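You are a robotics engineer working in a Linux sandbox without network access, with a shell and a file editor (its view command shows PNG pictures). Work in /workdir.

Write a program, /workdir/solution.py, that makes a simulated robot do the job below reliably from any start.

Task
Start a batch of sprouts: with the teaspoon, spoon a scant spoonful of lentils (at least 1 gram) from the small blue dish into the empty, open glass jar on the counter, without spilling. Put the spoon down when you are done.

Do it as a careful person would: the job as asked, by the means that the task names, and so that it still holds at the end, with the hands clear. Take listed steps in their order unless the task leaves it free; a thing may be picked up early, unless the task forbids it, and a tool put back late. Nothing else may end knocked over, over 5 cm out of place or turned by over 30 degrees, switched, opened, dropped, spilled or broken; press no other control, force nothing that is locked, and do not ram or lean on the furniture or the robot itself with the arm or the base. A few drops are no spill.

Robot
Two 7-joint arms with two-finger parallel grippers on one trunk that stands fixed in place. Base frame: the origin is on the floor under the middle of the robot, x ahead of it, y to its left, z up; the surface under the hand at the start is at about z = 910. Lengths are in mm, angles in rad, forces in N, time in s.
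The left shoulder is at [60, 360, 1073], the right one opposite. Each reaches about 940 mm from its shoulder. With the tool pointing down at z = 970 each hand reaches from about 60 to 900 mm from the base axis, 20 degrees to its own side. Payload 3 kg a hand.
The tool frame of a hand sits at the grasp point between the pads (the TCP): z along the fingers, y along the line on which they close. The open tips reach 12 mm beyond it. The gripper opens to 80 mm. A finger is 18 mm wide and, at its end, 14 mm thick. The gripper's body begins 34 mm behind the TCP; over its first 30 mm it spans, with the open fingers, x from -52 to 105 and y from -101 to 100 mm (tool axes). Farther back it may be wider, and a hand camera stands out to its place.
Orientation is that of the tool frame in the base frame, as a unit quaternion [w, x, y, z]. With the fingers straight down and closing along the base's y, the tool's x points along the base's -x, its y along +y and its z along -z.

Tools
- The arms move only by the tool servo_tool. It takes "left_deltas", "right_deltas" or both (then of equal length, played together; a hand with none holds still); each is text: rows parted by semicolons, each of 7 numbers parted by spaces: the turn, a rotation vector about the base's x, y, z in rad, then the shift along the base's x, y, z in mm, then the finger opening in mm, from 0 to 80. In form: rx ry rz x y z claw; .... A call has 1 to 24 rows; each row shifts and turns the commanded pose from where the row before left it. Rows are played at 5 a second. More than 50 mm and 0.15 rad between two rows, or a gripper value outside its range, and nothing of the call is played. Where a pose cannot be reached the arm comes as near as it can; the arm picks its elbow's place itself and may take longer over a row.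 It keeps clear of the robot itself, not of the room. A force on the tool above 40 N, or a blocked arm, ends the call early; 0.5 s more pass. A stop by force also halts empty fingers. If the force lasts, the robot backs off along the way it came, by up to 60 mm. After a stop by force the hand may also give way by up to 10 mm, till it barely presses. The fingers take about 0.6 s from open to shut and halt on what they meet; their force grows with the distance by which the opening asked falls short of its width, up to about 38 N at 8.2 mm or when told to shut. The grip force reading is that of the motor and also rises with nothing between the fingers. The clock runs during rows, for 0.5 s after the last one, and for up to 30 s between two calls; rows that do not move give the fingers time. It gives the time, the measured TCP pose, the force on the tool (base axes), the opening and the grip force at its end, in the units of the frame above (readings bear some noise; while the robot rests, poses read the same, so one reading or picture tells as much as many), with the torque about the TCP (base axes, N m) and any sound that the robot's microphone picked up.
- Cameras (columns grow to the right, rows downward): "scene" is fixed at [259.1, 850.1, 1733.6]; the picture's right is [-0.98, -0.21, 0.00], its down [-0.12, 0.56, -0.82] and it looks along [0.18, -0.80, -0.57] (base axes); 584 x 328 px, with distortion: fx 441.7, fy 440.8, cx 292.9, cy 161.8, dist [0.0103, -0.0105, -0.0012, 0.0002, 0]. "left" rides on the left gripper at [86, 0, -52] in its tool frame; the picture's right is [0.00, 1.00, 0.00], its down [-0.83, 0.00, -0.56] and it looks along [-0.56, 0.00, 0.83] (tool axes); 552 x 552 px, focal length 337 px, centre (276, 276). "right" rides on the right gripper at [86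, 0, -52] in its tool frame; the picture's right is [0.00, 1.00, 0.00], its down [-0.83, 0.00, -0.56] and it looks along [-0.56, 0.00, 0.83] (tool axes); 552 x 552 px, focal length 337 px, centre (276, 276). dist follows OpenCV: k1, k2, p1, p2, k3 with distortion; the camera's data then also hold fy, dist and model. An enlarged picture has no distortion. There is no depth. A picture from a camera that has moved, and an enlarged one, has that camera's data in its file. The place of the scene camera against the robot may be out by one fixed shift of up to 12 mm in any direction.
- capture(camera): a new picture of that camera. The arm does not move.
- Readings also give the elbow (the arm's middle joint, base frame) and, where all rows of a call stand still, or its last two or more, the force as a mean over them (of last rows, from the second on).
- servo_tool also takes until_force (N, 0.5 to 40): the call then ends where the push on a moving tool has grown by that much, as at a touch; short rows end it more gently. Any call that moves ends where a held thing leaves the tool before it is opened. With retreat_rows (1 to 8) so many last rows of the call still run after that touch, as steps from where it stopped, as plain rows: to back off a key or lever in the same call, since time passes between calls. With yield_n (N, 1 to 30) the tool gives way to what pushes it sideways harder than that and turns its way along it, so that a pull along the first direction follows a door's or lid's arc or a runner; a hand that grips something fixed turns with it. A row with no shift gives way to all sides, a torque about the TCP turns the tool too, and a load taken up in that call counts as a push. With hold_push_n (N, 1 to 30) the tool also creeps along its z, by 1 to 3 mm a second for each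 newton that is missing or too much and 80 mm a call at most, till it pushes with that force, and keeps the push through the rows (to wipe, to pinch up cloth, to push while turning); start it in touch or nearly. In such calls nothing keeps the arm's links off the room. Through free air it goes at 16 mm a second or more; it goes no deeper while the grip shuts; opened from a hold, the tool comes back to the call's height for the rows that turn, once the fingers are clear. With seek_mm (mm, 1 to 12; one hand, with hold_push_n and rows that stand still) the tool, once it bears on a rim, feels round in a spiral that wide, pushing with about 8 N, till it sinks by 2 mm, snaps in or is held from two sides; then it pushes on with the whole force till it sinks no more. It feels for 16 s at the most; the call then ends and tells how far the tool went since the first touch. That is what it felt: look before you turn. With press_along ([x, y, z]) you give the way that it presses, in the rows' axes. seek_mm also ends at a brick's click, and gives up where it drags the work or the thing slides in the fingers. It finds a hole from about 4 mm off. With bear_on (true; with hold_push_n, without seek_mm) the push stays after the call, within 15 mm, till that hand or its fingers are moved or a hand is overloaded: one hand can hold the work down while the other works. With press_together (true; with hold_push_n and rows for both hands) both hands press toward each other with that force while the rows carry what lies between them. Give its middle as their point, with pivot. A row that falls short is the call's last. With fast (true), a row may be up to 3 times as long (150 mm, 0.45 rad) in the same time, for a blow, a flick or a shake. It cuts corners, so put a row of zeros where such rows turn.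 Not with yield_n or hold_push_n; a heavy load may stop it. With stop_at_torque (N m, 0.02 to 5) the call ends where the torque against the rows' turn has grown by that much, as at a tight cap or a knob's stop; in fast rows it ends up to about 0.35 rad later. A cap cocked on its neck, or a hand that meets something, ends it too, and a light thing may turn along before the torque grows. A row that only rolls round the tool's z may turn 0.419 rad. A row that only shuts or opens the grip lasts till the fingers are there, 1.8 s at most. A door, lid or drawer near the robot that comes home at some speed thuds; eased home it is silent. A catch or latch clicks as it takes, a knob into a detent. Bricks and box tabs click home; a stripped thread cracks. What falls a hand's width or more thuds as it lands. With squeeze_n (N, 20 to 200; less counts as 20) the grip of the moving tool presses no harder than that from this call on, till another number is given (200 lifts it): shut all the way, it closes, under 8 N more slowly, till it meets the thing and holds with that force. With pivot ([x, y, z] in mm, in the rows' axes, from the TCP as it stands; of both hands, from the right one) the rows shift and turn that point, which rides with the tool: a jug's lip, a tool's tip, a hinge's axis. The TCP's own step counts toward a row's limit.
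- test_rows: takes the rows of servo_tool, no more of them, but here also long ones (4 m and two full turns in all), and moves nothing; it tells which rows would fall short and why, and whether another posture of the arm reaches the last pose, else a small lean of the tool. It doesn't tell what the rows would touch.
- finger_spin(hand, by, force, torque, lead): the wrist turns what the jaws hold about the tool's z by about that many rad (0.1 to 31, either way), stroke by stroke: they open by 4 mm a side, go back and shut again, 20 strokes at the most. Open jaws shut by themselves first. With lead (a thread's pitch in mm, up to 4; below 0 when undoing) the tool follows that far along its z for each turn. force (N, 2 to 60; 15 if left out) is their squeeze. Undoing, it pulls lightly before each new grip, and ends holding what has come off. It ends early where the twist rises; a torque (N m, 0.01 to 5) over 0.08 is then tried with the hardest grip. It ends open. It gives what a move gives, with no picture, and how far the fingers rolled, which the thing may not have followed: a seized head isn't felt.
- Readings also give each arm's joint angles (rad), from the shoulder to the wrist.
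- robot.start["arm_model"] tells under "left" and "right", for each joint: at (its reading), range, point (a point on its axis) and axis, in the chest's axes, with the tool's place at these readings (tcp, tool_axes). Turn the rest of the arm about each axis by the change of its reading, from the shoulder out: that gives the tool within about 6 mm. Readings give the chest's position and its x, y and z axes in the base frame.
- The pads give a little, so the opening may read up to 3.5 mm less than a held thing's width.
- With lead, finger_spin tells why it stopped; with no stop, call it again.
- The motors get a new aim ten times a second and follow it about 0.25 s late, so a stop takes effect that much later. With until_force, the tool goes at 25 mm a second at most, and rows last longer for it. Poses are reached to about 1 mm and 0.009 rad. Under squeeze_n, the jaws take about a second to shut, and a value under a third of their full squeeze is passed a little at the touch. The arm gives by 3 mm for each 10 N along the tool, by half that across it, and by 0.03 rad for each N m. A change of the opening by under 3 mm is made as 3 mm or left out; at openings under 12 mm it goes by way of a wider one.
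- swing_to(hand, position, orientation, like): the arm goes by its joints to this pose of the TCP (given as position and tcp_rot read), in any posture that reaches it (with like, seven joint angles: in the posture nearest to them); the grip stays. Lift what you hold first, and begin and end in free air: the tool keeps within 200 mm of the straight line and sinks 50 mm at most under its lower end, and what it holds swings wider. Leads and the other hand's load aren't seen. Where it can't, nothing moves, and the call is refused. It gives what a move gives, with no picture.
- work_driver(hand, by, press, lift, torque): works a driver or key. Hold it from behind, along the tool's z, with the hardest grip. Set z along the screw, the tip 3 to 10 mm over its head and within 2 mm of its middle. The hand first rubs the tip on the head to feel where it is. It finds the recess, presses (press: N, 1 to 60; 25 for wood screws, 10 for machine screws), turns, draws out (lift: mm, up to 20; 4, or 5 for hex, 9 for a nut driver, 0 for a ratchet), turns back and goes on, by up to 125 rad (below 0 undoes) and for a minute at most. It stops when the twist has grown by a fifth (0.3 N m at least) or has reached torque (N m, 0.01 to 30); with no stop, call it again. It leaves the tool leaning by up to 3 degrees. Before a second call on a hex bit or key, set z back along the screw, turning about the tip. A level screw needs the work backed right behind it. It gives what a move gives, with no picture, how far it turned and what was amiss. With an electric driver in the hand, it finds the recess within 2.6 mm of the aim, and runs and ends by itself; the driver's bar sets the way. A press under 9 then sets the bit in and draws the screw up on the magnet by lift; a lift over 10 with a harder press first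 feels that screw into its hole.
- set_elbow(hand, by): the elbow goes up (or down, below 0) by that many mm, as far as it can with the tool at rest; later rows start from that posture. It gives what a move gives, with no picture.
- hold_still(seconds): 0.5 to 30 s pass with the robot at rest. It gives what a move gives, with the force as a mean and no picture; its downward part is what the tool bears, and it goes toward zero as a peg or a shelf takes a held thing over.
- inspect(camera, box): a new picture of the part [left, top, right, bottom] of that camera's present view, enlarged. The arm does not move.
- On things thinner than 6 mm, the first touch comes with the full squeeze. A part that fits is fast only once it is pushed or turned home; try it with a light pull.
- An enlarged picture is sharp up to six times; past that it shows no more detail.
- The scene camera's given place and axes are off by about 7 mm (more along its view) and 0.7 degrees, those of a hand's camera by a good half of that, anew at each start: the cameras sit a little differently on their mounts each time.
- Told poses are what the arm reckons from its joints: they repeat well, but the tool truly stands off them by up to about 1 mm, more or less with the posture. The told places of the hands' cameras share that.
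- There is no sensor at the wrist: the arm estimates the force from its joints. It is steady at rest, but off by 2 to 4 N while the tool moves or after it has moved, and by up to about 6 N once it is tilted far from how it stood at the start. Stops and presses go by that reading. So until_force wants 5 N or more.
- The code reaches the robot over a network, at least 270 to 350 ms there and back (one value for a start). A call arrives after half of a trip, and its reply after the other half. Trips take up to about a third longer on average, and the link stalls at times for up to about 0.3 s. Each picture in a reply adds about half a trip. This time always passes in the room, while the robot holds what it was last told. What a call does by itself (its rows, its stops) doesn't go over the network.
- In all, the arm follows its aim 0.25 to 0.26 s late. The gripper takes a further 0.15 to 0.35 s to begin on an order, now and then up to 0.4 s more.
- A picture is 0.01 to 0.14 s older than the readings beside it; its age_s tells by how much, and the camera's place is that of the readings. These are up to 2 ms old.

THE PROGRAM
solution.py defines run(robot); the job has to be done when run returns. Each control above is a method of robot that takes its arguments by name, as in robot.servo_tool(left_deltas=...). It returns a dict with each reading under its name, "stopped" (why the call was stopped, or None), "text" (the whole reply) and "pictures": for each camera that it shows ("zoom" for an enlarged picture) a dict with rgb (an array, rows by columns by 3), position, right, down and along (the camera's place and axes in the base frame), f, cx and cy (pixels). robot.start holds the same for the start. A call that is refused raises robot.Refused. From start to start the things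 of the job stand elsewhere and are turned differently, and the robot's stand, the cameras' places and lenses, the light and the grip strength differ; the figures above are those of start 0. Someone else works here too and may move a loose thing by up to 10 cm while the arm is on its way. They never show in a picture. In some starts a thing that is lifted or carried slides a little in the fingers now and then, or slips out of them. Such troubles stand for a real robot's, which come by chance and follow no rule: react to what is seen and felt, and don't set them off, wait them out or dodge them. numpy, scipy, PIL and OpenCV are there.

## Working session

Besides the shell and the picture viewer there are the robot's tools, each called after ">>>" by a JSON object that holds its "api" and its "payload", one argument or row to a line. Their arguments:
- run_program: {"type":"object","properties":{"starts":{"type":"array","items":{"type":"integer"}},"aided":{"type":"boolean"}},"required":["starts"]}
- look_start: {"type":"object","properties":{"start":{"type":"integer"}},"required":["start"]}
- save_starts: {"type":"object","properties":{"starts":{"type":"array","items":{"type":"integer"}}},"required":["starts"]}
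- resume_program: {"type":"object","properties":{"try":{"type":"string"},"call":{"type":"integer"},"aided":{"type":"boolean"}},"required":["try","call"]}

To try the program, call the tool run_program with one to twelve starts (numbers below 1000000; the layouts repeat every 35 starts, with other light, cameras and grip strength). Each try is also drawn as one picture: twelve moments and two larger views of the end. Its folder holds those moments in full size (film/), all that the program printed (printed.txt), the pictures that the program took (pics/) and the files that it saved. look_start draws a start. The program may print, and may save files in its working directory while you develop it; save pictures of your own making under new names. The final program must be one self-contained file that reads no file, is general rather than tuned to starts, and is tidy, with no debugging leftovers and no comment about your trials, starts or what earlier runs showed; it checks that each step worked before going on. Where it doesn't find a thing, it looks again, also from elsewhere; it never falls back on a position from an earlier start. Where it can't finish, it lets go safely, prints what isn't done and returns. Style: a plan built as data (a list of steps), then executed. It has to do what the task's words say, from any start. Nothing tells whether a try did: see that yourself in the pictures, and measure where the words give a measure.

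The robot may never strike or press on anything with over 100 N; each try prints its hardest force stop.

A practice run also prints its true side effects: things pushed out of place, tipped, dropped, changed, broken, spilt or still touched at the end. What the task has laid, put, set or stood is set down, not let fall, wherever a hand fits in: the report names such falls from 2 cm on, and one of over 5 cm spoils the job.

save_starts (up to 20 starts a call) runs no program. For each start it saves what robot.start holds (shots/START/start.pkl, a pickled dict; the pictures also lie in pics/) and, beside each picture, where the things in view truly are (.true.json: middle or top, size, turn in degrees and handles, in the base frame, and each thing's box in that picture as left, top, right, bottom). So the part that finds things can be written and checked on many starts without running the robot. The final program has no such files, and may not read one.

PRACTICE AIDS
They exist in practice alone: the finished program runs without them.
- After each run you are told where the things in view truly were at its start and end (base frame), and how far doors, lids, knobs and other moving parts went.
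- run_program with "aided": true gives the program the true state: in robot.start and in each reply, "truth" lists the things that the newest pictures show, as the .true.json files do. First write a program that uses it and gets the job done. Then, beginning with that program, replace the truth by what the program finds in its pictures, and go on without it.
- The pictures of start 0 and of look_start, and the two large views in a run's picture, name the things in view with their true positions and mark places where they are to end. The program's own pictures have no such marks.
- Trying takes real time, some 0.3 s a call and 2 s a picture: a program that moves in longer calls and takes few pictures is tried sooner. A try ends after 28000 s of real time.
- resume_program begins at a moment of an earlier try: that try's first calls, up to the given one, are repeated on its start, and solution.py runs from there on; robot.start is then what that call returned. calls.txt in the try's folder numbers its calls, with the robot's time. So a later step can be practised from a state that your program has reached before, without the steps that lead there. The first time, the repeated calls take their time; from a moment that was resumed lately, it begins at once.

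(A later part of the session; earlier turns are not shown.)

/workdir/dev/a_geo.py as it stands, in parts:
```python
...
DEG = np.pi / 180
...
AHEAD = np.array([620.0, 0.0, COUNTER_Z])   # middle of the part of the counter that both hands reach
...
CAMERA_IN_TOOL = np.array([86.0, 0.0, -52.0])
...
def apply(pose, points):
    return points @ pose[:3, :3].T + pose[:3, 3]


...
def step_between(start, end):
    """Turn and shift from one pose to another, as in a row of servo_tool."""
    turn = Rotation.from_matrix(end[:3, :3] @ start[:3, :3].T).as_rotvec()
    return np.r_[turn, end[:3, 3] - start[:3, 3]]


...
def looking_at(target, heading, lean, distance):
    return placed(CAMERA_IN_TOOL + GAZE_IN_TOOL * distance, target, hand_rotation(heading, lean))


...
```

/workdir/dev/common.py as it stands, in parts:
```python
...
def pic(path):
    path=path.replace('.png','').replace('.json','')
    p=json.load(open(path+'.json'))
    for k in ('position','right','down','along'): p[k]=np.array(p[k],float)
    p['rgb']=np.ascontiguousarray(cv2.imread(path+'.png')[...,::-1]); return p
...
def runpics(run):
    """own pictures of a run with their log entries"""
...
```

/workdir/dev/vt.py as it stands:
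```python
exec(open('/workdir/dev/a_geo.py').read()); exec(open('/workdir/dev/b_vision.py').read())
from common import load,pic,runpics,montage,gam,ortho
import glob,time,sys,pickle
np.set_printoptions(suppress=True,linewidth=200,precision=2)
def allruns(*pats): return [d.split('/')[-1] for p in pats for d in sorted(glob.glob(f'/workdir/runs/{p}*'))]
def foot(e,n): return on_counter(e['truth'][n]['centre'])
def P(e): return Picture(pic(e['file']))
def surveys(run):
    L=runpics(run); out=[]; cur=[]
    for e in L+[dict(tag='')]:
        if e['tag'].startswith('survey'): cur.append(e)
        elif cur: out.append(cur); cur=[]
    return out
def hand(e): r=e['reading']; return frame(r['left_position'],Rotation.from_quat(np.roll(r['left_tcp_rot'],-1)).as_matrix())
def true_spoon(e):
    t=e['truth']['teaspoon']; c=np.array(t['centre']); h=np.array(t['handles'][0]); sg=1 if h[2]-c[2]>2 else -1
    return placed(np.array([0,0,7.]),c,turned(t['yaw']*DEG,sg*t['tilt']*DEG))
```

```bash
cd /workdir/dev; cat > t12.py <<'EOF'
from vt import *
LK=[((0, 0, 0), 160, 5, 520), ((0, -40, 0), 95, 5, 460), ((0, 0, 0), 20, 40, 460)]
A=[];B=[];C=[];Q=[]
for run in allruns('017'):
    L=runpics(run); a=[];b=[];c=[];q=[]
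    for e,(sh,h,l,d) in zip(L,LK):
        W=looking_at(AHEAD+sh,h*DEG,l*DEG,d); H=hand(e); p=pic(e['file'])
        a.append(H[:3,3]-W[:3,3]); b.append(p['position']-apply(W,CAMERA_IN_TOOL)); c.append(apply(np.linalg.inv(H),p['position'])); q.append(step_between(W,H)[:3]/DEG)
    A.append(a);B.append(b);C.append(c);Q.append(q)
A,B,C,Q=map(np.array,(A,B,C,Q))
for n,X in (('tcp-cmd',A),('cam-cmd',B),('cam in tool',C),('rot deg',Q)): print(n,'mean',X.mean((0,1)),'within',X.std(1,ddof=1).mean(0),'between',X.mean(1).std(0))
print(A[:2].reshape(2,-1)); print(B[:2].reshape(2,-1)); print(C[:2].reshape(2,-1))
L=runpics('017_start16')
for S in surveys('017_start16')[:4]: print(np.ravel([apply(np.linalg.inv(hand(e)),pic(e['file'])['position']) for e in S]))
print(np.array([np.r_[hand(e)[:3,3],apply(np.linalg.inv(hand(e)),pic(e['file'])['position'])] for e in runpics('017_start6')[3:13]]))
EOF
python3 t12.py
```

```text
tcp-cmd mean [-0.06  0.39 -0.01] within [0.34 0.45 0.26] between [0.22 0.16 0.33]
cam-cmd mean [0.04 0.61 1.58] within [0.56 0.42 0.26] between [0.67 1.03 0.32]
cam in tool mean [ 86.77   0.03 -53.34] within [0.8  0.89 0.46] between [0.63 0.36 0.3 ]
rot deg mean [0.02 0.04 0.02] within [0.1  0.15 0.13] between [0.09 0.07 0.06]
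[[-0.84  0.06  0.62 -0.34  1.15  0.9  -0.27  0.17  0.1 ]
 [-0.54 -0.14 -0.08  0.16  0.75 -0.2   0.43  0.67 -0.4 ]]
[[-2.29  0.61  1.73 -1.57  1.52  1.4  -0.36  0.56  1.99]
 [ 0.01 -0.99  2.03  0.53 -0.38  1.9   1.54 -0.64  1.59]]
[[ 87.65  -0.19 -52.95  86.25  -0.87 -52.91  87.03  -0.18 -53.77]
 [ 85.39  -0.48 -54.15  85.22   0.29 -53.9   87.57   1.23 -53.41]]
[ 86.82   1.4  -53.33  87.6   -0.36 -53.55  87.54  -1.27 -52.85]
[ 86.84   1.63 -53.19  87.58  -0.19 -52.98  87.09  -1.32 -53.63]
[ 87.18   1.04 -53.38  87.04  -1.01 -53.29  87.81  -1.27 -53.63]
[ 87.09   0.72 -53.45  87.17  -0.01 -53.3   87.25  -1.46 -52.62]
[[ 550.   -139.8  1044.9    87.25   -1.38  -53.84]
 [ 549.8  -139.4   965.2    87.53   -1.38  -53.87]
 [ 550.5  -139.1   925.5    87.27   -1.31  -53.74]
 [ 494.    -13.3  1033.2    88.11   -2.54  -53.61]
 [ 527.6    -0.5  1041.     86.51   -1.34  -53.95]
 [ 511.6    -6.    962.7    87.93   -1.62  -53.13]
 [ 510.4    -6.5   983.4    87.65   -1.39  -53.46]
 [ 637.8    37.3  1116.4    88.31   -1.05  -52.51]
 [ 595.5    79.9  1114.5    88.45   -0.91  -52.5 ]
 [ 615.9   124.3  1157.     86.3    -1.48  -54.02]]
```

```bash
cd /workdir/dev; ls -la; cat a_geo.py
```

```text
total 200
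drwxr-xr-x 2 agent agent  4096 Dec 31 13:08 .
drwxr-xr-x 7 agent agent  4096 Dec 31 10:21 ..
-rw-r--r-- 1 agent agent  5690 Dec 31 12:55 a_geo.py
-rw-r--r-- 1 agent agent 11099 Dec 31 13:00 b_vision.py
-rw-r--r-- 1 agent agent  6949 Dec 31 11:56 c_arm.py
-rw-r--r-- 1 agent agent  1407 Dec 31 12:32 cal.pkl
-rw-r--r-- 1 agent agent  1976 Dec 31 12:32 calib.py
-rw-r--r-- 1 agent agent  2874 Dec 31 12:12 common.py
-rw-r--r-- 1 agent agent 12322 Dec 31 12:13 d_job.py
-rw-r--r-- 1 agent agent   546 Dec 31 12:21 ends.py
-rw-r--r-- 1 agent agent   953 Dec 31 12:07 harness.py
-rw-r--r-- 1 agent agent  2259 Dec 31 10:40 lib0.py
-rw-r--r-- 1 agent agent   399 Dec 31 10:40 lib1.py
-rw-r--r-- 1 agent agent   278 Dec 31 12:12 mont.py
-rw-r--r-- 1 agent agent  1256 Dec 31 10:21 p1.py
-rw-r--r-- 1 agent agent  2211 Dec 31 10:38 p2.py
-rw-r--r-- 1 agent agent  1185 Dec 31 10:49 p3.py
-rw-r--r-- 1 agent agent  1619 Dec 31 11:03 p4.py
-rw-r--r-- 1 agent agent  1524 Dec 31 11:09 p5.py
-rw-r--r-- 1 agent agent  1298 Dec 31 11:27 p5head.py
-rw-r--r-- 1 agent agent  2870 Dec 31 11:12 p6.py
-rw-r--r-- 1 agent agent  1761 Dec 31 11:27 p6body.py
-rw-r--r-- 1 agent agent  1462 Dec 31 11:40 p7.py
-rw-r--r-- 1 agent agent  5453 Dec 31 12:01 p8.py
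-rw-r--r-- 1 agent agent   587 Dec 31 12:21 stops.py
-rw-r--r-- 1 agent agent  1102 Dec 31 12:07 stubs.py
-rw-r--r-- 1 agent agent   737 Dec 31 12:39 t1.py
-rw-r--r-- 1 agent agent  2049 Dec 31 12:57 t10.py
-rw-r--r-- 1 agent agent  2494 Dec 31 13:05 t11.py
-rw-r--r-- 1 agent agent  1079 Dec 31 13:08 t12.py
-rw-r--r-- 1 agent agent   742 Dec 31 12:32 t2.py
-rw-r--r-- 1 agent agent   437 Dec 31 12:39 t3.py
-rw-r--r-- 1 agent agent   819 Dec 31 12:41 t4.py
-rw-r--r-- 1 agent agent  1347 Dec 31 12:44 t5.py
-rw-r--r-- 1 agent agent  1224 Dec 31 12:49 t6.py
-rw-r--r-- 1 agent agent  1422 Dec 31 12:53 t7.py
-rw-r--r-- 1 agent agent  1699 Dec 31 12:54 t8.py
-rw-r--r-- 1 agent agent  1529 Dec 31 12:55 t9.py
-rw-r--r-- 1 agent agent  1397 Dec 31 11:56 t_ik.py
-rw-r--r-- 1 agent agent   908 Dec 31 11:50 t_mimic.py
-rw-r--r-- 1 agent agent   972 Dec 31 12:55 vt.py
"""Spoon lentils from the blue dish into the glass jar.

The left hand holds the spoon like a pen, its camera above the bowl, so that one picture shows
the spoon together with the dish or the jar. A spoon that lies awkwardly for this is first laid
out afresh, by whichever hand reaches it.

Poses are 4x4 matrices, in mm. The spoon's frame sits on the counter under the middle of a spoon
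that lies at rest: x towards its tip, z up.
"""
from collections import namedtuple
from itertools import product

import cv2
import numpy as np
from scipy import fft
from scipy.optimize import minimize
from scipy.spatial.transform import Rotation

DEG = np.pi / 180
UP = np.array([0.0, 0.0, 1.0])
COUNTER_Z = 910.0
AHEAD = np.array([620.0, 0.0, COUNTER_Z])   # middle of the part of the counter that both hands reach

# Shapes of the things; heights count from the counter.
DISH_RADIUS, DISH_BORE, DISH_HEIGHT = 45.0, 40.0, 46.0
JAR_RADIUS, JAR_SHOULDER = 49.0, 142.0
MOUTH_RADIUS, MOUTH_BORE, JAR_HEIGHT = 32.0, 28.5, 172.0
SPOON_TIP = np.array([70.0, 0.0, 7.5])
BOWL_MIDDLE = np.array([44.0, 0.0, 7.5])
HANDLE = np.array([  # place along the spoon, half width, height
    [-70, 1.8, 1.0], [-66, 3.8, 1.0], [-61, 5.0, 1.3], [-50, 4.6, 2.7], [-20, 2.9, 8.0],
    [-4, 2.2, 11.2], [4, 2.0, 12.0], [10, 2.0, 11.4], [18, 2.0, 8.0]])

CAMERA_IN_TOOL = np.array([86.0, 0.0, -52.0])
GAZE_IN_TOOL = np.array([-0.559, 0.0, 0.829])


class Trouble(Exception):
    """A step did not work."""


class SpoonLost(Trouble):
    """The spoon is no longer between the fingers."""


# ------------------------------------------------------------------------------------ geometry

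def frame(position, rotation=np.eye(3)):
    pose = np.eye(4)
    pose[:3, :3], pose[:3, 3] = rotation, position
    return pose


def apply(pose, points):
    return points @ pose[:3, :3].T + pose[:3, 3]


def raised(pose, height):
    return frame(UP * height) @ pose


def on_counter(xy):
    return np.array([xy[0], xy[1], COUNTER_Z])


def along(heading):
    return np.array([np.cos(heading), np.sin(heading), 0.0])


def turned(heading, pitch=0.0, roll=0.0):
    """A positive pitch lowers the x axis."""
    return Rotation.from_euler("ZYX", [heading, pitch, roll]).as_matrix()


def placed(point, where, rotation):
    """The pose that has this rotation and brings a point of its own frame to `where`."""
    return frame(where - rotation @ point, rotation)


def wrapped(angle):
    return (angle + np.pi) % (2 * np.pi) - np.pi


def heading_of(pose):
    return np.arctan2(pose[1, 0], pose[0, 0])


def step_between(start, end):
    """Turn and shift from one pose to another, as in a row of servo_tool."""
    turn = Rotation.from_matrix(end[:3, :3] @ start[:3, :3].T).as_rotvec()
    return np.r_[turn, end[:3, 3] - start[:3, 3]]


def apart(one, other):
    """Distance and angle between two poses."""
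    step = step_between(one, other)
    return np.linalg.norm(step[3:]), np.linalg.norm(step[:3])


def hand_rotation(heading, lean):
    """Fingers down and camera towards the heading, then the fingertips swung that way by `lean`."""
    return turned(heading, -lean, np.pi)


def looking_at(target, heading, lean, distance):
    return placed(CAMERA_IN_TOOL + GAZE_IN_TOOL * distance, target, hand_rotation(heading, lean))


def bowl_rim(angles):
    """Points on the rim of the spoon's bowl; angle 0 is the tip."""
    width = 17.25 * np.sin(angles) * (1 - 0.12 * np.cos(angles))
    return BOWL_MIDDLE + np.stack([26.3 * np.cos(angles), width, 0 * angles], -1)


def handle_line(places, side=0):
    """Points along the handle: on its middle, or with side 1 or -1 on one of its edges."""
    places = np.asarray(places, float)
    width, height = (np.interp(places, HANDLE[:, 0], HANDLE[:, k]) for k in (1, 2))
    return np.stack([places, side * width, height], -1)


def box_points(*spans, spacing=12.0):
    """Points on the faces of a box."""
    axes = [np.linspace(low, high, int((high - low) / spacing) + 2) for low, high in spans]
    points = np.stack(np.meshgrid(*axes), -1).reshape(-1, 3)
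    return points[((points == points.min(0)) | (points == points.max(0))).any(1)]


def finger_points(opening):
    half = opening / 2
    finger = np.vstack([box_points((-9, 9), (half, half + 14), (-12, 12), spacing=5),
                        box_points((-10, 10), (half, half + 26), (-34, -22))])
    return np.vstack([finger, finger * [1, -1, 1]])


SPOON_POINTS = np.vstack([
    handle_line(np.arange(-70, 18, 3)) - UP,
    *(BOWL_MIDDLE + (bowl_rim(np.arange(0, 360, 15) * DEG) - BOWL_MIDDLE) * size - UP * 7.5 * (1 - size ** 2)
      for size in (1.0, 0.85, 0.65, 0.35))])

BODY_POINTS = np.vstack([
    box_points((-20, 20), (-102, 102), (-60, -34)),      # gripper
    box_points((-30, 30), (-104, 104), (-126, -60)),
    box_points((-52, -20), (-23, 23), (-90, -42)),       # housing on its back
    box_points((20, 80), (-8, 8), (-80, -55)),           # camera and its stalk
    box_points((66, 106), (-23, 23), (-85, -39)),
    box_points((100, 120), (-23, 23), (-85, -52)),
    box_points((-48, 48), (-48, 48), (-265, -105), spacing=20),   # wrist
    box_points((-75, 75), (-75, 75), (-160, -115), spacing=20)])


def clearance(points, posts):
    """Least distance from points to upright cylinders (x, y, radius, height) on the counter."""
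    if len(posts) == 0:
        return np.inf
    posts = np.asarray(posts)
    beside = np.hypot(points[:, :1] - posts[:, 0], points[:, 1:2] - posts[:, 1]) - posts[:, 2]
    above = points[:, 2:] - COUNTER_Z - posts[:, 3]
    outside = np.hypot(np.maximum(beside, 0), np.maximum(above, 0))
    return (outside + np.minimum(np.maximum(beside, above), 0)).min()
```

```bash
cd /workdir/dev; cat b_vision.py
```

```text
# -------------------------------------------------------------------------------------- vision
# Things are found by their outlines. An outline has parts, and each part is a row of short
# strokes in space that should fall on edges in a picture.

def strokes(points):
    return np.stack([points[:-1], points[1:]], 1)


def circle(radius, height, count=90):
    return np.array([along(angle) * radius + UP * height for angle in np.linspace(0, 2 * np.pi, count + 1)])


def rings(radii, height):
    return np.vstack([strokes(circle(radius, height)) for radius in radii])


def handle_edges(start, end, margin=0.0):
    places = np.linspace(start, end, 19)
    return np.array([strokes(handle_line(places, side) + [0, side * margin, 0]) for side in (1, -1)])


RAMEKIN_OUTLINE = np.array([rings((DISH_BORE, DISH_RADIUS), DISH_HEIGHT)])
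BLUE_RIM_OUTLINE = np.array([rings((42.3, 44.7), DISH_HEIGHT)])
JAR_OUTLINE = np.array([rings(radius + np.array([-1.2, 0, 1.2]), height)   # from the mouth down to the foot
                        for radius, height in [(31, 171), (34, 158), (30, 145), (47, 122), (45, 4)]])
BOWL_OUTLINE = strokes(bowl_rim(np.linspace(-170, 170, 91) * DEG)).reshape(5, 18, 2, 3)
HANDLE_OUTLINE = np.vstack([handle_edges(-25, 17), handle_edges(-70, -25)])
SPOON_OUTLINE = np.vstack([BOWL_OUTLINE, HANDLE_OUTLINE])
# Around a spoon that lies free, there are no such edges.
BOWL_HALO = BOWL_MIDDLE + (BOWL_OUTLINE - BOWL_MIDDLE) * [1.35, 1.5, 1]
HANDLE_HALO = np.vstack([handle_edges(-70, 0, 10), handle_edges(-125, -82)])
BOWL_INSIDE = np.vstack([BOWL_MIDDLE + (bowl_rim(np.arange(0, 360, 6) * DEG) - BOWL_MIDDLE) * np.sqrt(share)
                         for share in np.arange(0.02, 0.9, 0.04)])

CELL = 1.25   # mm for each cell of a plan view


def jointly(scores, axis=0):
    """A mean that one high score cannot carry alone."""
    return np.exp(np.log(np.maximum(scores, 0) + 0.1).mean(axis)) - 0.1


def pooled(scores):
    """Score maps of several pictures together, allowing for cameras that are a few mm out."""
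    if len(scores) == 1:
        return scores[0]
    reach = cv2.getStructuringElement(cv2.MORPH_ELLIPSE, (11, 11))
    return cv2.blur(jointly([cv2.dilate(score, reach) for score in scores]), (5, 5))


def edge_field(rgb, blur):
    """The direction across edges as a complex number at twice its angle, and their strength over the grain."""
    smooth = cv2.GaussianBlur(np.log(rgb.astype(np.float32) + 25), (0, 0), blur)
    slope = cv2.Scharr(smooth, cv2.CV_32F, 1, 0) + 1j * cv2.Scharr(smooth, cv2.CV_32F, 0, 1)
    field = (slope ** 2).sum(-1)
    strength = np.sqrt(np.abs(field)) + 1e-3
    seen = strength[rgb.any(-1)]
    return field / strength ** 2, strength / (np.median(seen) if seen.size else 1.0)


class Picture:
    """A picture with its camera."""

    def __init__(self, shot, camera_shift=0.0):
        self.rgb = np.ascontiguousarray(shot["rgb"], np.uint8)
        self.place = np.array(shot["position"], float) + camera_shift
        self.axes = np.array([shot["right"], shot["down"], shot["along"]], float)
        self.focal = shot["f"]
        self.centre = np.array([shot["cx"], shot["cy"]]) - 0.5
        direction, strength = edge_field(self.rgb, 1.0)
        contrast = strength / (cv2.GaussianBlur(strength, (0, 0), 4) + 4)
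        edges = 1.5 * direction * contrast ** 2 / (contrast ** 2 + 1)
        self.unrest = strength / (strength + 4)
        self.edges = np.dstack([edges.real, edges.imag]).astype(np.float32)
        red, green, blue = cv2.split(np.log(cv2.GaussianBlur(self.rgb.astype(np.float32), (0, 0), 1.0) + 15))
        self.brightness = (red + green + blue) / 3
        self.blueness = blue - red - np.median(blue - red)
        self.greenness = green - blue - np.median(green - blue)

    def project(self, points):
        local = (points - self.place) @ self.axes.T
        return self.centre + self.focal * local[..., :2] / np.maximum(local[..., 2:], 1.0)

    def sample(self, image, points):
        """Values of an image where points fall on it; 0 outside."""
        pixels = self.project(points).astype(np.float32).reshape(len(points), -1, 2)
        return cv2.remap(image, pixels, None, cv2.INTER_LINEAR).reshape(points.shape[:-1] + image.shape[2:])

    def agreement(self, outline, blur=0.0):
        """How well each part of an outline lies on edges: about 0 by chance, 1 at best."""
        edges = cv2.GaussianBlur(self.edges, (0, 0), blur) if blur else self.edges
        run = np.diff(self.project(outline), axis=-2)[..., 0, :] @ [1, 1j] + 1e-9
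        return -(self.sample(edges, outline.mean(-2)) @ [1, 1j] * run.conj() / run).real.mean(-1)

    def fit(self, outline, guess, spans, pivot=np.zeros(3)):
        """The pose near a guess at which an outline fits best, and its score.

        The spans limit the change along its x, y and z (mm), and of heading and pitch (degrees) about the pivot.
        """
        random = np.random.default_rng(0)
        changes = random.uniform(-1, 1, (4000, 5))
        changes[0] = 0
        for blur, spread in ((4, 0.15), (3, 0.1), (2, 0.06), (1.2, 0.04), (0, 0.025), (0, 0.012), (0, 0.006), (0, 0)):
            values = changes * spans
            turns = guess[:3, :3] @ Rotation.from_euler("ZY", values[:, 3:] * DEG).as_matrix()
            places = apply(guess, pivot + values[:, :3]) - turns @ pivot
            posed = outline.reshape(-1, 3) @ turns.transpose(0, 2, 1) + places[:, None]
            scores = jointly(self.agreement(posed.reshape(-1, *outline.shape), blur), -1)
            best = np.argsort(-scores)[:40]
            children = np.repeat(changes[best], 15, 0)
            changes = np.clip(np.vstack([changes[best], random.normal(children, spread)]), -1, 1)
        return frame(places[best[0]], turns[best[0]]), scores[best[0]]


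class Area:
    """A rectangle of the counter, in cells, in which outlines are sought."""

    def __init__(self, middle, reach):
        sizes = [fft.next_fast_len(int(2 * (half + 100) / CELL)) for half in np.broadcast_to(reach, 2)]
        spans = [(np.arange(size) - size // 2) * CELL for size in sizes]
        shifts = np.stack(np.meshgrid(*spans, [0.0]), -1)[:, :, 0]
        self.points = on_counter(middle) + shifts
        self.inside = (np.abs(shifts[..., :2]) <= reach).all(-1)

    def spectra(self, pictures, height):
        """Fourier transforms of the edges in plan views of what is at this height."""
        fields = []
        for picture in pictures:
            pixels_per_cell = CELL * picture.focal / max(picture.place[2] - COUNTER_Z - height, 50)
            smooth = cv2.GaussianBlur(picture.rgb, (0, 0), 0.4 * pixels_per_cell)
            plan = picture.sample(smooth, self.points + UP * height)
            direction, strength = edge_field(plan, 0.6)
            seen = cv2.erode(plan.any(-1).astype(np.uint8), np.ones((7, 7)))
            fields.append(direction * seen * strength ** 2 / (strength ** 2 + 9))
        return fft.fft2(np.array(fields, np.complex64))

    def match(self, spectra, outline, *halos):
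        """For each plan view, how much better an outline fits at each cell than its halo."""
        stencil = np.zeros(self.inside.shape, np.complex64)
        for shape, sign in zip((outline, *halos), (1, -1)):
            ends = shape.reshape(-1, 2, 3)[..., :2]
            run = (ends[:, 1] - ends[:, 0]) @ [1, 1j]
            columns, rows = np.round(ends.mean(1) / CELL).astype(int).T
            np.add.at(stencil, (rows, columns), -sign * run / run.conj() / len(run))
        return fft.ifft2(spectra * fft.fft2(stencil).conj()).real * self.inside

    def match_vessel(self, pictures, outline):
        return pooled(jointly([self.match(self.spectra(pictures, part[0, 0, 2]), part) for part in outline]))

    def peaks(self, scores, count, distance):
        """The best cells that are this far apart."""
        scores = scores.copy()
        for _ in range(count):
            cell = np.unravel_index(scores.argmax(), scores.shape)
            yield cell
            scores[np.linalg.norm(self.points - self.points[cell], axis=-1) < distance] = -1


def find_ramekins(pictures, area):
    """The foot of the blue dish (or None), and the feet of other vessels of about its size."""
    scores = area.match_vessel(pictures, RAMEKIN_OUTLINE)
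    dish, others = None, []
    for cell in area.peaks(scores, 4, 70):
        foot = area.points[cell]
        if dish is None and scores[cell] > 0.3 and holds_lentils(pictures, foot):
            dish = foot
        elif scores[cell] > 0.38:
            others.append(foot)
    return dish, others


def holds_lentils(pictures, foot):
    """Whether the vessel here is blue outside and has something green in it."""
    wall = foot + np.array([circle(radius, height) for radius in range(40, 50) for height in (25, DISH_HEIGHT)])
    inside = foot + np.array([circle(radius, 18) for radius in range(10, 36, 5)])
    blue = max(np.percentile(picture.sample(picture.blueness, wall), 93) for picture in pictures)
    green = max(np.percentile(picture.sample(picture.greenness, inside), 80) for picture in pictures)
    return blue > 0.3 and green > 0.15


def find_jar(pictures, area):
    scores = area.match_vessel(pictures, JAR_OUTLINE)
    cell = next(area.peaks(scores, 1, 0))
    return area.points[cell] if scores[cell] > 0.19 else None


def spoon_likeness(picture, spoon):
    """High for a spoon's outline with a glinting bowl and plain counter around it."""
    def fits(outline):
        return picture.agreement(apply(spoon, outline))

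    def unrest(points):
        return picture.sample(picture.unrest, apply(spoon, points)).mean()

    around = picture.sample(picture.brightness, apply(spoon, np.vstack([BOWL_HALO, HANDLE_HALO[:2]])))
    return jointly([jointly(fits(BOWL_OUTLINE)), fits(HANDLE_OUTLINE).mean() - fits(HANDLE_HALO).mean(),
                    unrest(BOWL_INSIDE) - unrest(BOWL_HALO)]) - 0.25 * around.std()


def spoon_candidates(pictures, area):
    """Likenesses and poses of what may be the spoon, the likeliest first."""
    spectra = area.spectra(pictures, 7)
    best = headings = np.zeros(area.inside.shape)
    for heading in np.arange(0, 360, 4) * DEG:
        turn = turned(heading).T
        scores = pooled(jointly([area.match(spectra, BOWL_OUTLINE @ turn, BOWL_HALO @ turn),
                                 area.match(spectra, HANDLE_OUTLINE @ turn, HANDLE_HALO @ turn)]))
        best, headings = np.maximum(scores, best), np.where(scores > best, heading, headings)
    candidates = []
    for cell in area.peaks(best, 8, 30):
        guess = frame(area.points[cell], turned(headings[cell]))
        likeness = [spoon_likeness(picture, picture.fit(SPOON_OUTLINE, guess, (12, 10, 0, 7, 0))[0])
                    for picture in pictures]
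        candidates.append((np.mean(sorted(likeness)[-2:]), guess))
    return sorted(candidates, key=lambda candidate: -candidate[0])


def lentil_share(picture, points):
    """The share of these points at which the picture shows lentils."""
    return np.mean(picture.sample(picture.greenness, points) > 0.15)
```

```bash
cd /workdir/dev; cat c_arm.py; cat d_job.py
```

```text
# ---------------------------------------------------------------------------------------- arms

class Arm:
    """One arm: keeps track of its commanded pose, judges poses and plays ways as rows."""

    def __init__(self, robot, side):
        self.robot, self.side = robot, side
        self.outward = 1 if side == "left" else -1
        self.reading = robot.start
        self.pose = self.measured()
        self.claw = 80.0
        self.holding = False
        model = robot.start["arm_model"][side]
        chest = frame(robot.start["chest position"], np.array(robot.start["chest axes"]).T)
        self.rest, self.ranges = np.array(model["at"]), np.array(model["range"])
        self.pivots = apply(chest, np.array(model["point"]))
        self.axes = np.array(model["axis"]) @ chest[:3, :3].T
        self.tool = chest @ frame(model["tcp"], np.array(model["tool_axes"]).T)

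    def read(self, name):
        return np.array(self.reading[f"{self.side}_{name}"], float)

    def measured(self):
        return frame(self.read("position"), Rotation.from_quat(np.roll(self.read("tcp_rot"), -1)).as_matrix())

    def bearing(self, point):
        """Heading from the shoulder to a point."""
        return np.arctan2(point[1] - self.pivots[0, 1], point[0] - self.pivots[0, 0])

    def forward(self, joints):
        """Tool pose and Jacobian at these joint angles."""
        turns = Rotation.from_rotvec(self.axes * (joints - self.rest)[:, None]).as_matrix()
        link, axes, pivots = np.eye(4), [], []
        for turn, axis, pivot in zip(turns, self.axes, self.pivots):
            axes.append(link[:3, :3] @ axis)
            pivots.append(apply(link, pivot))
            link = link @ placed(pivot, pivot, turn)
        pose = link @ self.tool
        return pose, np.hstack([axes, np.cross(axes, pose[:3, 3] - pivots)]).T

    def twist(self, pose):
        """The hand's heading, counted so that it jumps only where the wrist cannot turn anyway."""
        _, _, z, w = Rotation.from_matrix(pose[:3, :3] @ hand_rotation(0, 0).T).as_quat()
        middle = self.bearing(pose[:3, 3]) + self.outward * 135 * DEG
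        return middle + wrapped(2 * np.arctan2(z, w) - middle)

    def blend(self, start, end, share):
        """The hand's pose part of the way between two poses."""
        twists = self.twist(start), self.twist(end)
        first, last = (turned(-twist) @ pose[:3, :3] for twist, pose in zip(twists, (start, end)))
        swing = Rotation.from_rotvec(Rotation.from_matrix(last @ first.T).as_rotvec() * share)
        rotation = turned(twists[0] + share * (twists[1] - twists[0])) @ swing.as_matrix() @ first
        return frame(start[:3, 3] + share * (end[:3, 3] - start[:3, 3]), rotation)

    def sampled(self, way, shift, turn, eased=False):
        """Poses from the present one along a way, at most `shift` and `turn` apart."""
        way = [self.pose, *way]
        lengths = []
        for start, end in zip(way, way[1:]):
            distance, angle = apart(start, self.blend(start, end, 0.25))
            lengths.append(4 * max(distance / shift, angle / turn, 1e-6))
        marks = np.r_[0, np.cumsum(lengths)]
        speeds = np.ones(int(np.ceil(marks[-1])))
        if eased:
            speeds = np.convolve(speeds, np.ones(4))
        places = np.interp(np.cumsum(speeds) / speeds.sum() * marks[-1], marks, np.arange(len(way)))
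        legs = np.minimum(places.astype(int), len(way) - 2)
        return [self.blend(way[leg], way[leg + 1], place - leg) for leg, place in zip(legs, places)]

    def posture(self, goal):
        """Joint angles that reach a pose with the elbow up, or None."""
        bearing = self.bearing(goal[:3, 3])
        roll = self.outward * (self.twist(goal) - bearing) - np.pi
        joints = np.array([-self.outward * bearing, 0.4, 0, 1.5, 0, 1.2, roll])
        weights = np.array([300.0] * 3 + [1.0] * 3)
        elbow_up = 25 * np.eye(7)[2]
        for _ in range(40):
            pose, jacobian = self.forward(joints)
            error = step_between(pose, goal) * weights
            if np.abs(error).max() < 2:
                return joints
            system = np.vstack([jacobian * weights[:, None], elbow_up, 20 * np.eye(7)])
            change = np.linalg.lstsq(system, np.r_[error, -elbow_up @ joints, np.zeros(7)], rcond=None)[0]
            joints = joints + change / max(1, np.abs(change).max() / 0.3)
        return None

    def slack(self, poses):
        """Least room (rad) that the joints have left in these poses; below 0 if out of reach."""
        low, high = self.ranges.T.copy()
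        low[3], low[5] = 0.6, 0.1   # elbow and wrist are straight a little below these
        least = np.inf
        for pose in poses:
            joints = self.posture(pose)
            if joints is None:
                return -1.0
            least = min(least, (joints - low).min(), (high - joints).min())
        return least

    def rows(self, poses):
        steps = (step_between(start, end) for start, end in zip([self.pose, *poses], poses))
        text = "; ".join(" ".join(f"{value:.5f}" for value in (*step, self.claw)) for step in steps)
        return {f"{self.side}_deltas": text}

    def reaches(self, way):
        """The robot's own word on whether it can follow a way."""
        poses = self.sampled(way, 15, 0.1)
        stride = -(-len(poses) // 24)
        reply = self.robot.test_rows(**self.rows(poses[::-stride][::-1]))
        return f"{self.side} hand would fall short" not in reply

    def play(self, poses, **options):
        """Play one row for each pose. Returns why the arm stopped, or None."""
        for first in range(0, len(poses), 24):
            batch = poses[first:first + 24]
            self.reading = self.robot.servo_tool(**self.rows(batch), **options)
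            stopped = self.reading["stopped"]
            distance, angle = apart(self.measured(), batch[-1])
            if not stopped and (distance > 3.5 or angle > 0.035):
                stopped = "the arm fell short"
            self.pose = self.measured() if stopped else batch[-1]
            if self.holding and (self.read("opening") < 1.2 or "left the tool" in (stopped or "")):
                self.holding = False
                raise SpoonLost("the spoon slipped out of the fingers")
            if stopped:
                return stopped
        return None

    def move(self, way, shift=40.0, turn=0.13, **options):
        """Follow a way at no more than `shift` mm and `turn` rad a row."""
        stopped = self.play(self.sampled(way, shift, turn, eased=True), **options)
        if stopped:
            raise Trouble(stopped)

    def feel(self, goal, shift):
        """Creep towards a pose; True if something was touched on the way."""
        return self.play(self.sampled([goal], shift, 0.05), until_force=6) is not None

    def set_claw(self, opening, **options):
        self.claw = opening
        self.play([self.pose], **options)


# ----------------------------------------------------------------------------------------- job

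def grip_at(place, heading, lean, gap):
    """The hand's pose in the spoon's frame, with the fingertips `gap` above the counter."""
    return frame([place, 0, gap + 9 * np.sin(lean) + 12 * np.cos(lean)], hand_rotation(heading, lean))


PEN_GRIP = grip_at(-30, 0, 40 * DEG, 0.5)
UPRIGHT_GRIPS = grip_at(-5, 0, 0, 4), grip_at(-5, np.pi, 0, 4)
OPEN = 30.0
HAND_POINTS = np.vstack([BODY_POINTS, finger_points(OPEN)])
SAFE_Z = COUNTER_Z + JAR_HEIGHT + 40

LOOKOUTS = [   # shift of the aim from AHEAD, hand's heading and lean in degrees, distance
    ((0, 0, 0), 160, 5, 520), ((0, -40, 0), 95, 5, 460), ((0, 0, 0), 20, 40, 460),
    ((-30, -160, 0), 10, 40, 380), ((0, 150, 0), 30, 40, 450), ((0, -150, 0), 125, 0, 470),
    ((0, 120, 0), 200, 5, 480)]

# Ways of the spoon's tip: ahead of the vessel's middle, height, pitch in degrees.
NEAR_DISH = (5, 95, 12)
OVER_DISH = (20, 64, 38)
STROKE = [(0, 45, 50), (-6, 24, 53), (-6, 7.5, 52), (12, 7.5, 42), (30, 7.5, 32), (32, 16, 25), (34, 30, 14),
          (34, 45, 2), (28, 66, -12)]
SETTLING = [(22, 88, -24), (26, 62, 2)]
ABOVE_ALL = (26, JAR_HEIGHT + 33, -5)
OVER_JAR = (20, JAR_HEIGHT + 24, 0)
TIPPING = [(18, JAR_HEIGHT + 8, 12), (13, JAR_HEIGHT - 7, 28), (8, JAR_HEIGHT - 16, 45), (0, JAR_HEIGHT - 20, 68)]
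OUT_OF_JAR = [(0, JAR_HEIGHT + 15, 55), (15, JAR_HEIGHT + 25, 10)]


class Job:
    """What is known about the counter, and the steps of the job."""

    def __init__(self, robot):
        self.robot = robot
        self.worker, self.helper = Arm(robot, "left"), Arm(robot, "right")
        self.dish = self.jar = None   # middles of their feet
        self.others = []              # feet of other vessels
        self.spoon = None             # where it lies, or lay last
        self.hold = None              # the hand's pose in the frame of the spoon that it holds
        self.laying = None            # the same, as it was when the spoon left the counter
        self.achieved = set()

    # Helpers

    def look(self, arm, box=None):
        if box is None:
            return Picture(self.robot.capture(camera=arm.side)["pictures"][arm.side], arm)
        return Picture(self.robot.inspect(camera=arm.side, box=box)["pictures"]["zoom"], arm)

    def posts(self, with_dish=True):
        """The things in the way, as upright cylinders."""
        vessels = self.others + [self.dish] * with_dish
        return [(*self.jar[:2], JAR_RADIUS, JAR_SHOULDER), (*self.jar[:2], MOUTH_RADIUS + 3, JAR_HEIGHT),
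                *((*foot[:2], DISH_RADIUS, DISH_HEIGHT) for foot in vessels)]

    def room(self, hands, hold, with_dish=True):
        """How far the hand and a spoon in it stay from things in these poses."""
        points = np.vstack([HAND_POINTS, apply(np.linalg.inv(hold), SPOON_POINTS)])
        return min(clearance(apply(hand, points), self.posts(with_dish)) for hand in hands)

    def tip_way(self, foot, heading, way):
        """Hand poses that lead the spoon's tip along a way at a vessel."""
        return [placed(SPOON_TIP, foot + along(heading) * ahead + UP * height, turned(heading, pitch * DEG))
                @ self.hold for ahead, height, pitch in way]

    def travel(self, arm, goal, **pace):
        """Go to a pose over the top of everything."""
        arm.move([raised(pose, max(0.0, SAFE_Z - pose[2, 3])) for pose in (arm.pose, goal)] + [goal], **pace)

    def make_way_for(self, arm):
        idle = self.helper if arm is self.worker else self.worker
        rest = frame([400, idle.outward * 520, 1300], hand_rotation(idle.outward * 120 * DEG, 0))
        if apart(idle.pose, rest)[0] > 20:
            self.travel(idle, rest)

    def handy(self, spoon, slack, room):
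        """Whether the working hand can take a spoon that lies so."""
        hand = spoon @ PEN_GRIP
        return (np.cos(heading_of(spoon)) > 0.5 and self.room([hand], PEN_GRIP) > room
                and self.worker.slack([hand, raised(hand, 110)]) > slack)

    def free_places(self):
        """Handy places for the spoon, nearest first, none of them deeper into the counter."""
        shifts = sorted(((x, y, 0) for x in range(-200, 1, 20) for y in range(-200, 201, 20)), key=np.linalg.norm)
        places = (frame(self.spoon[:3, 3] + shift, turned(20 * DEG)) for shift in shifts)
        return (place for place in places if self.handy(place, 0.35, 25))

    def grasp(self, arm, grip):
        """Come down on the spoon, looking at it again on the way, and take it by the handle."""
        self.make_way_for(arm)
        arm.claw = OPEN
        self.travel(arm, raised(self.spoon @ grip, 120))
        for height in (40, 4):
            seen = find_spoon([self.look(arm)], self.spoon)
            if seen is None:
                raise Trouble("the spoon is no longer where it was")
            self.spoon = seen
            arm.move([raised(seen @ grip, height)], shift=15, until_force=10)
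        if grip is PEN_GRIP:
            if not arm.feel(raised(arm.pose, -10), 1):
                raise Trouble("the fingers did not find the counter")
            arm.play([raised(arm.pose, 0.5)])
        arm.set_claw(0)
        if not 2 < arm.read("opening") < 11:
            raise Trouble("the fingers did not close on the handle")
        arm.holding = True
        self.hold = self.laying = np.linalg.inv(self.spoon) @ arm.measured()

    def lay(self, arm, place):
        """Lower the spoon on to the counter, let go and check that it stayed there."""
        arm.move([raised(place @ self.laying, 20)], shift=15, until_force=10)
        arm.feel(raised(place @ self.laying, 0.5), 3)
        arm.holding = False
        arm.set_claw(OPEN)
        arm.move([raised(arm.pose, 120)], shift=20)
        seen = find_spoon([self.look(arm)], place)
        if seen is None:
            raise Trouble("the spoon is not where it was laid")
        self.spoon = seen

    def look_at_spoon(self):
        """A close picture of the held spoon; it also tells how the spoon now sits in the fingers."""
        picture = self.look(self.worker)
        hand = self.worker.measured()
        self.hold = np.linalg.inv(measure_held_spoon(picture, hand, self.hold)) @ hand
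        return picture

    def load(self, picture):
        return lentil_share(picture, self.worker.measured() @ np.linalg.inv(self.hold))

    def best_heading(self, foot, way, with_dish):
        def merit(heading):
            hands = self.tip_way(foot, heading, way)
            room = min(clearance(apply(hand, BODY_POINTS), self.posts(with_dish)) for hand in hands)
            return min(room / 60, self.worker.slack(hands))

        heading = max(np.arange(-10, 91, 5) * DEG, key=merit)
        if merit(heading) < 0.05:
            raise Trouble("there is no room for the hand")
        return heading

    # Steps

    def survey(self):
        self.make_way_for(self.worker)
        pictures = []
        for shift, heading, lean, distance in LOOKOUTS:
            self.travel(self.worker, self.worker.pose)
            self.worker.claw = 80.0
            self.travel(self.worker, looking_at(AHEAD + shift, heading * DEG, lean * DEG, distance))
            pictures.append(self.look(self.worker))
            if len(pictures) >= 3:
                (dish, others), jar, spoon = (find(pictures) for find in (find_dishes, find_jar, find_spoon))
                if not any(thing is None for thing in (dish, jar, spoon)):
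                    self.dish, self.others, self.jar, self.spoon = dish, others, jar, spoon
                    return
        raise Trouble("the dish, the jar or the spoon is not to be seen")

    def lay_out_spoon(self):
        if self.handy(self.spoon, 0.2, 12):
            return
        place = next(self.free_places(), None)
        if place is None:
            raise Trouble("there is no free place for the spoon")

        def effort(choice):
            arm, grip = choice
            hands = [self.spoon @ grip, place @ grip]
            return abs(arm.twist(hands[0]) - arm.twist(hands[1])) - 20 * min(arm.slack(hands), 0.4)

        arm, grip = min(((arm, grip) for arm in (self.helper, self.worker) for grip in UPRIGHT_GRIPS), key=effort)
        self.grasp(arm, grip)
        for height in (12, DISH_HEIGHT + 25, JAR_HEIGHT + 25):
            way = [raised(arm.pose, height), raised(place @ self.hold, height)]
            if self.room(arm.sampled(way, 15, 0.15), self.hold) > 3:
                break
        arm.move(way, shift=15, turn=0.1)
        self.lay(arm, place)

    def take_spoon(self):
        self.grasp(self.worker, PEN_GRIP)
        self.look_at_spoon()
        self.worker.move([raised(self.worker.pose, 75)], shift=15)

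    def scoop(self):
        arm = self.worker
        way = [NEAR_DISH, OVER_DISH, *STROKE, *SETTLING, (26, 130, -5), ABOVE_ALL]
        for _ in range(3):
            heading = self.best_heading(self.dish, way, False)
            arm.move(self.tip_way(self.dish, heading, [NEAR_DISH]), shift=20, turn=0.08)
            dish = measure_dish(self.look_at_spoon(), self.dish)
            moved, self.dish = np.linalg.norm(dish - self.dish) > 15, dish
            if moved:
                continue
            arm.move(self.tip_way(self.dish, heading, [OVER_DISH]), shift=20, turn=0.08)
            dish = measure_dish(self.look_at_spoon(), self.dish)
            moved, self.dish = np.linalg.norm(dish - self.dish) > 15, dish
            if not moved:
                break
        stroke = self.tip_way(self.dish, heading, STROKE)
        arm.move(stroke[:2], shift=10)
        arm.move(stroke[2:], shift=4, turn=0.04)
        self.load(self.look_at_spoon())
        arm.move(self.tip_way(self.dish, heading, SETTLING[:1]), shift=8, turn=0.06)
        arm.move(self.tip_way(self.dish, heading, SETTLING[1:]), shift=8, turn=0.06)
        self.load(self.look_at_spoon())
        arm.move(self.tip_way(self.dish, heading, [ABOVE_ALL]), shift=15, turn=0.04)

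    def pour(self):
        arm = self.worker
        for _ in range(3):
            heading = self.best_heading(self.jar, [OVER_JAR, *TIPPING], True)
            arm.move(self.tip_way(self.jar + along(heading - 115 * DEG) * 62, heading, [ABOVE_ALL]), shift=15, turn=0.04)
            self.jar = measure_jar(self.look_at_spoon(), self.jar)
            arm.move(self.tip_way(self.jar, heading, [OVER_JAR]), shift=15, turn=0.04)
            jar = measure_jar(self.look_at_spoon(), self.jar)
            moved, self.jar = np.linalg.norm(jar - self.jar) > 15, jar
            if not moved:
                break
        arm.move(self.tip_way(self.jar, heading, [OVER_JAR, *TIPPING]), shift=5, turn=0.04)
        self.load(self.look_at_spoon())
        self.achieved.add("lentils")
        arm.move(self.tip_way(self.jar, heading, OUT_OF_JAR), shift=12, turn=0.1)

    def put_down(self):
        place = self.spoon if self.handy(self.spoon, 0.2, 12) else next(self.free_places(), self.spoon)
        self.travel(self.worker, raised(place @ self.laying, 120), shift=25, turn=0.1)
        self.look_at_spoon()
        self.lay(self.worker, place)

    def withdraw(self):
        self.travel(self.worker, looking_at(self.jar, 30 * DEG, 34 * DEG, 330))
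        self.look(self.worker, [206, 206, 346, 346])


Step = namedtuple("Step", "name action serves")

PLAN = [
    Step("find the things", Job.survey, None),
    Step("lay the spoon within easy reach", Job.lay_out_spoon, None),
    Step("take the spoon", Job.take_spoon, None),
    Step("scoop lentils from the dish", Job.scoop, "lentils"),
    Step("tip them into the jar", Job.pour, "lentils"),
    Step("put the spoon down", Job.put_down, None),
    Step("take the hands away", Job.withdraw, None)]


def run(robot):
    job = Job(robot)
    index, setbacks = 0, 0
    while index < len(PLAN) and setbacks < 8:
        step = PLAN[index]
        try:
            if step.serves not in job.achieved:
                step.action(job)
            index += 1
        except (Trouble, robot.Refused) as trouble:
            print(f"{step.name}: {trouble}")
            setbacks += 1
            if not job.worker.holding:
                for arm in (job.worker, job.helper):
                    arm.holding = False
                    arm.set_claw(max(arm.claw, OPEN))
                index = 0
```

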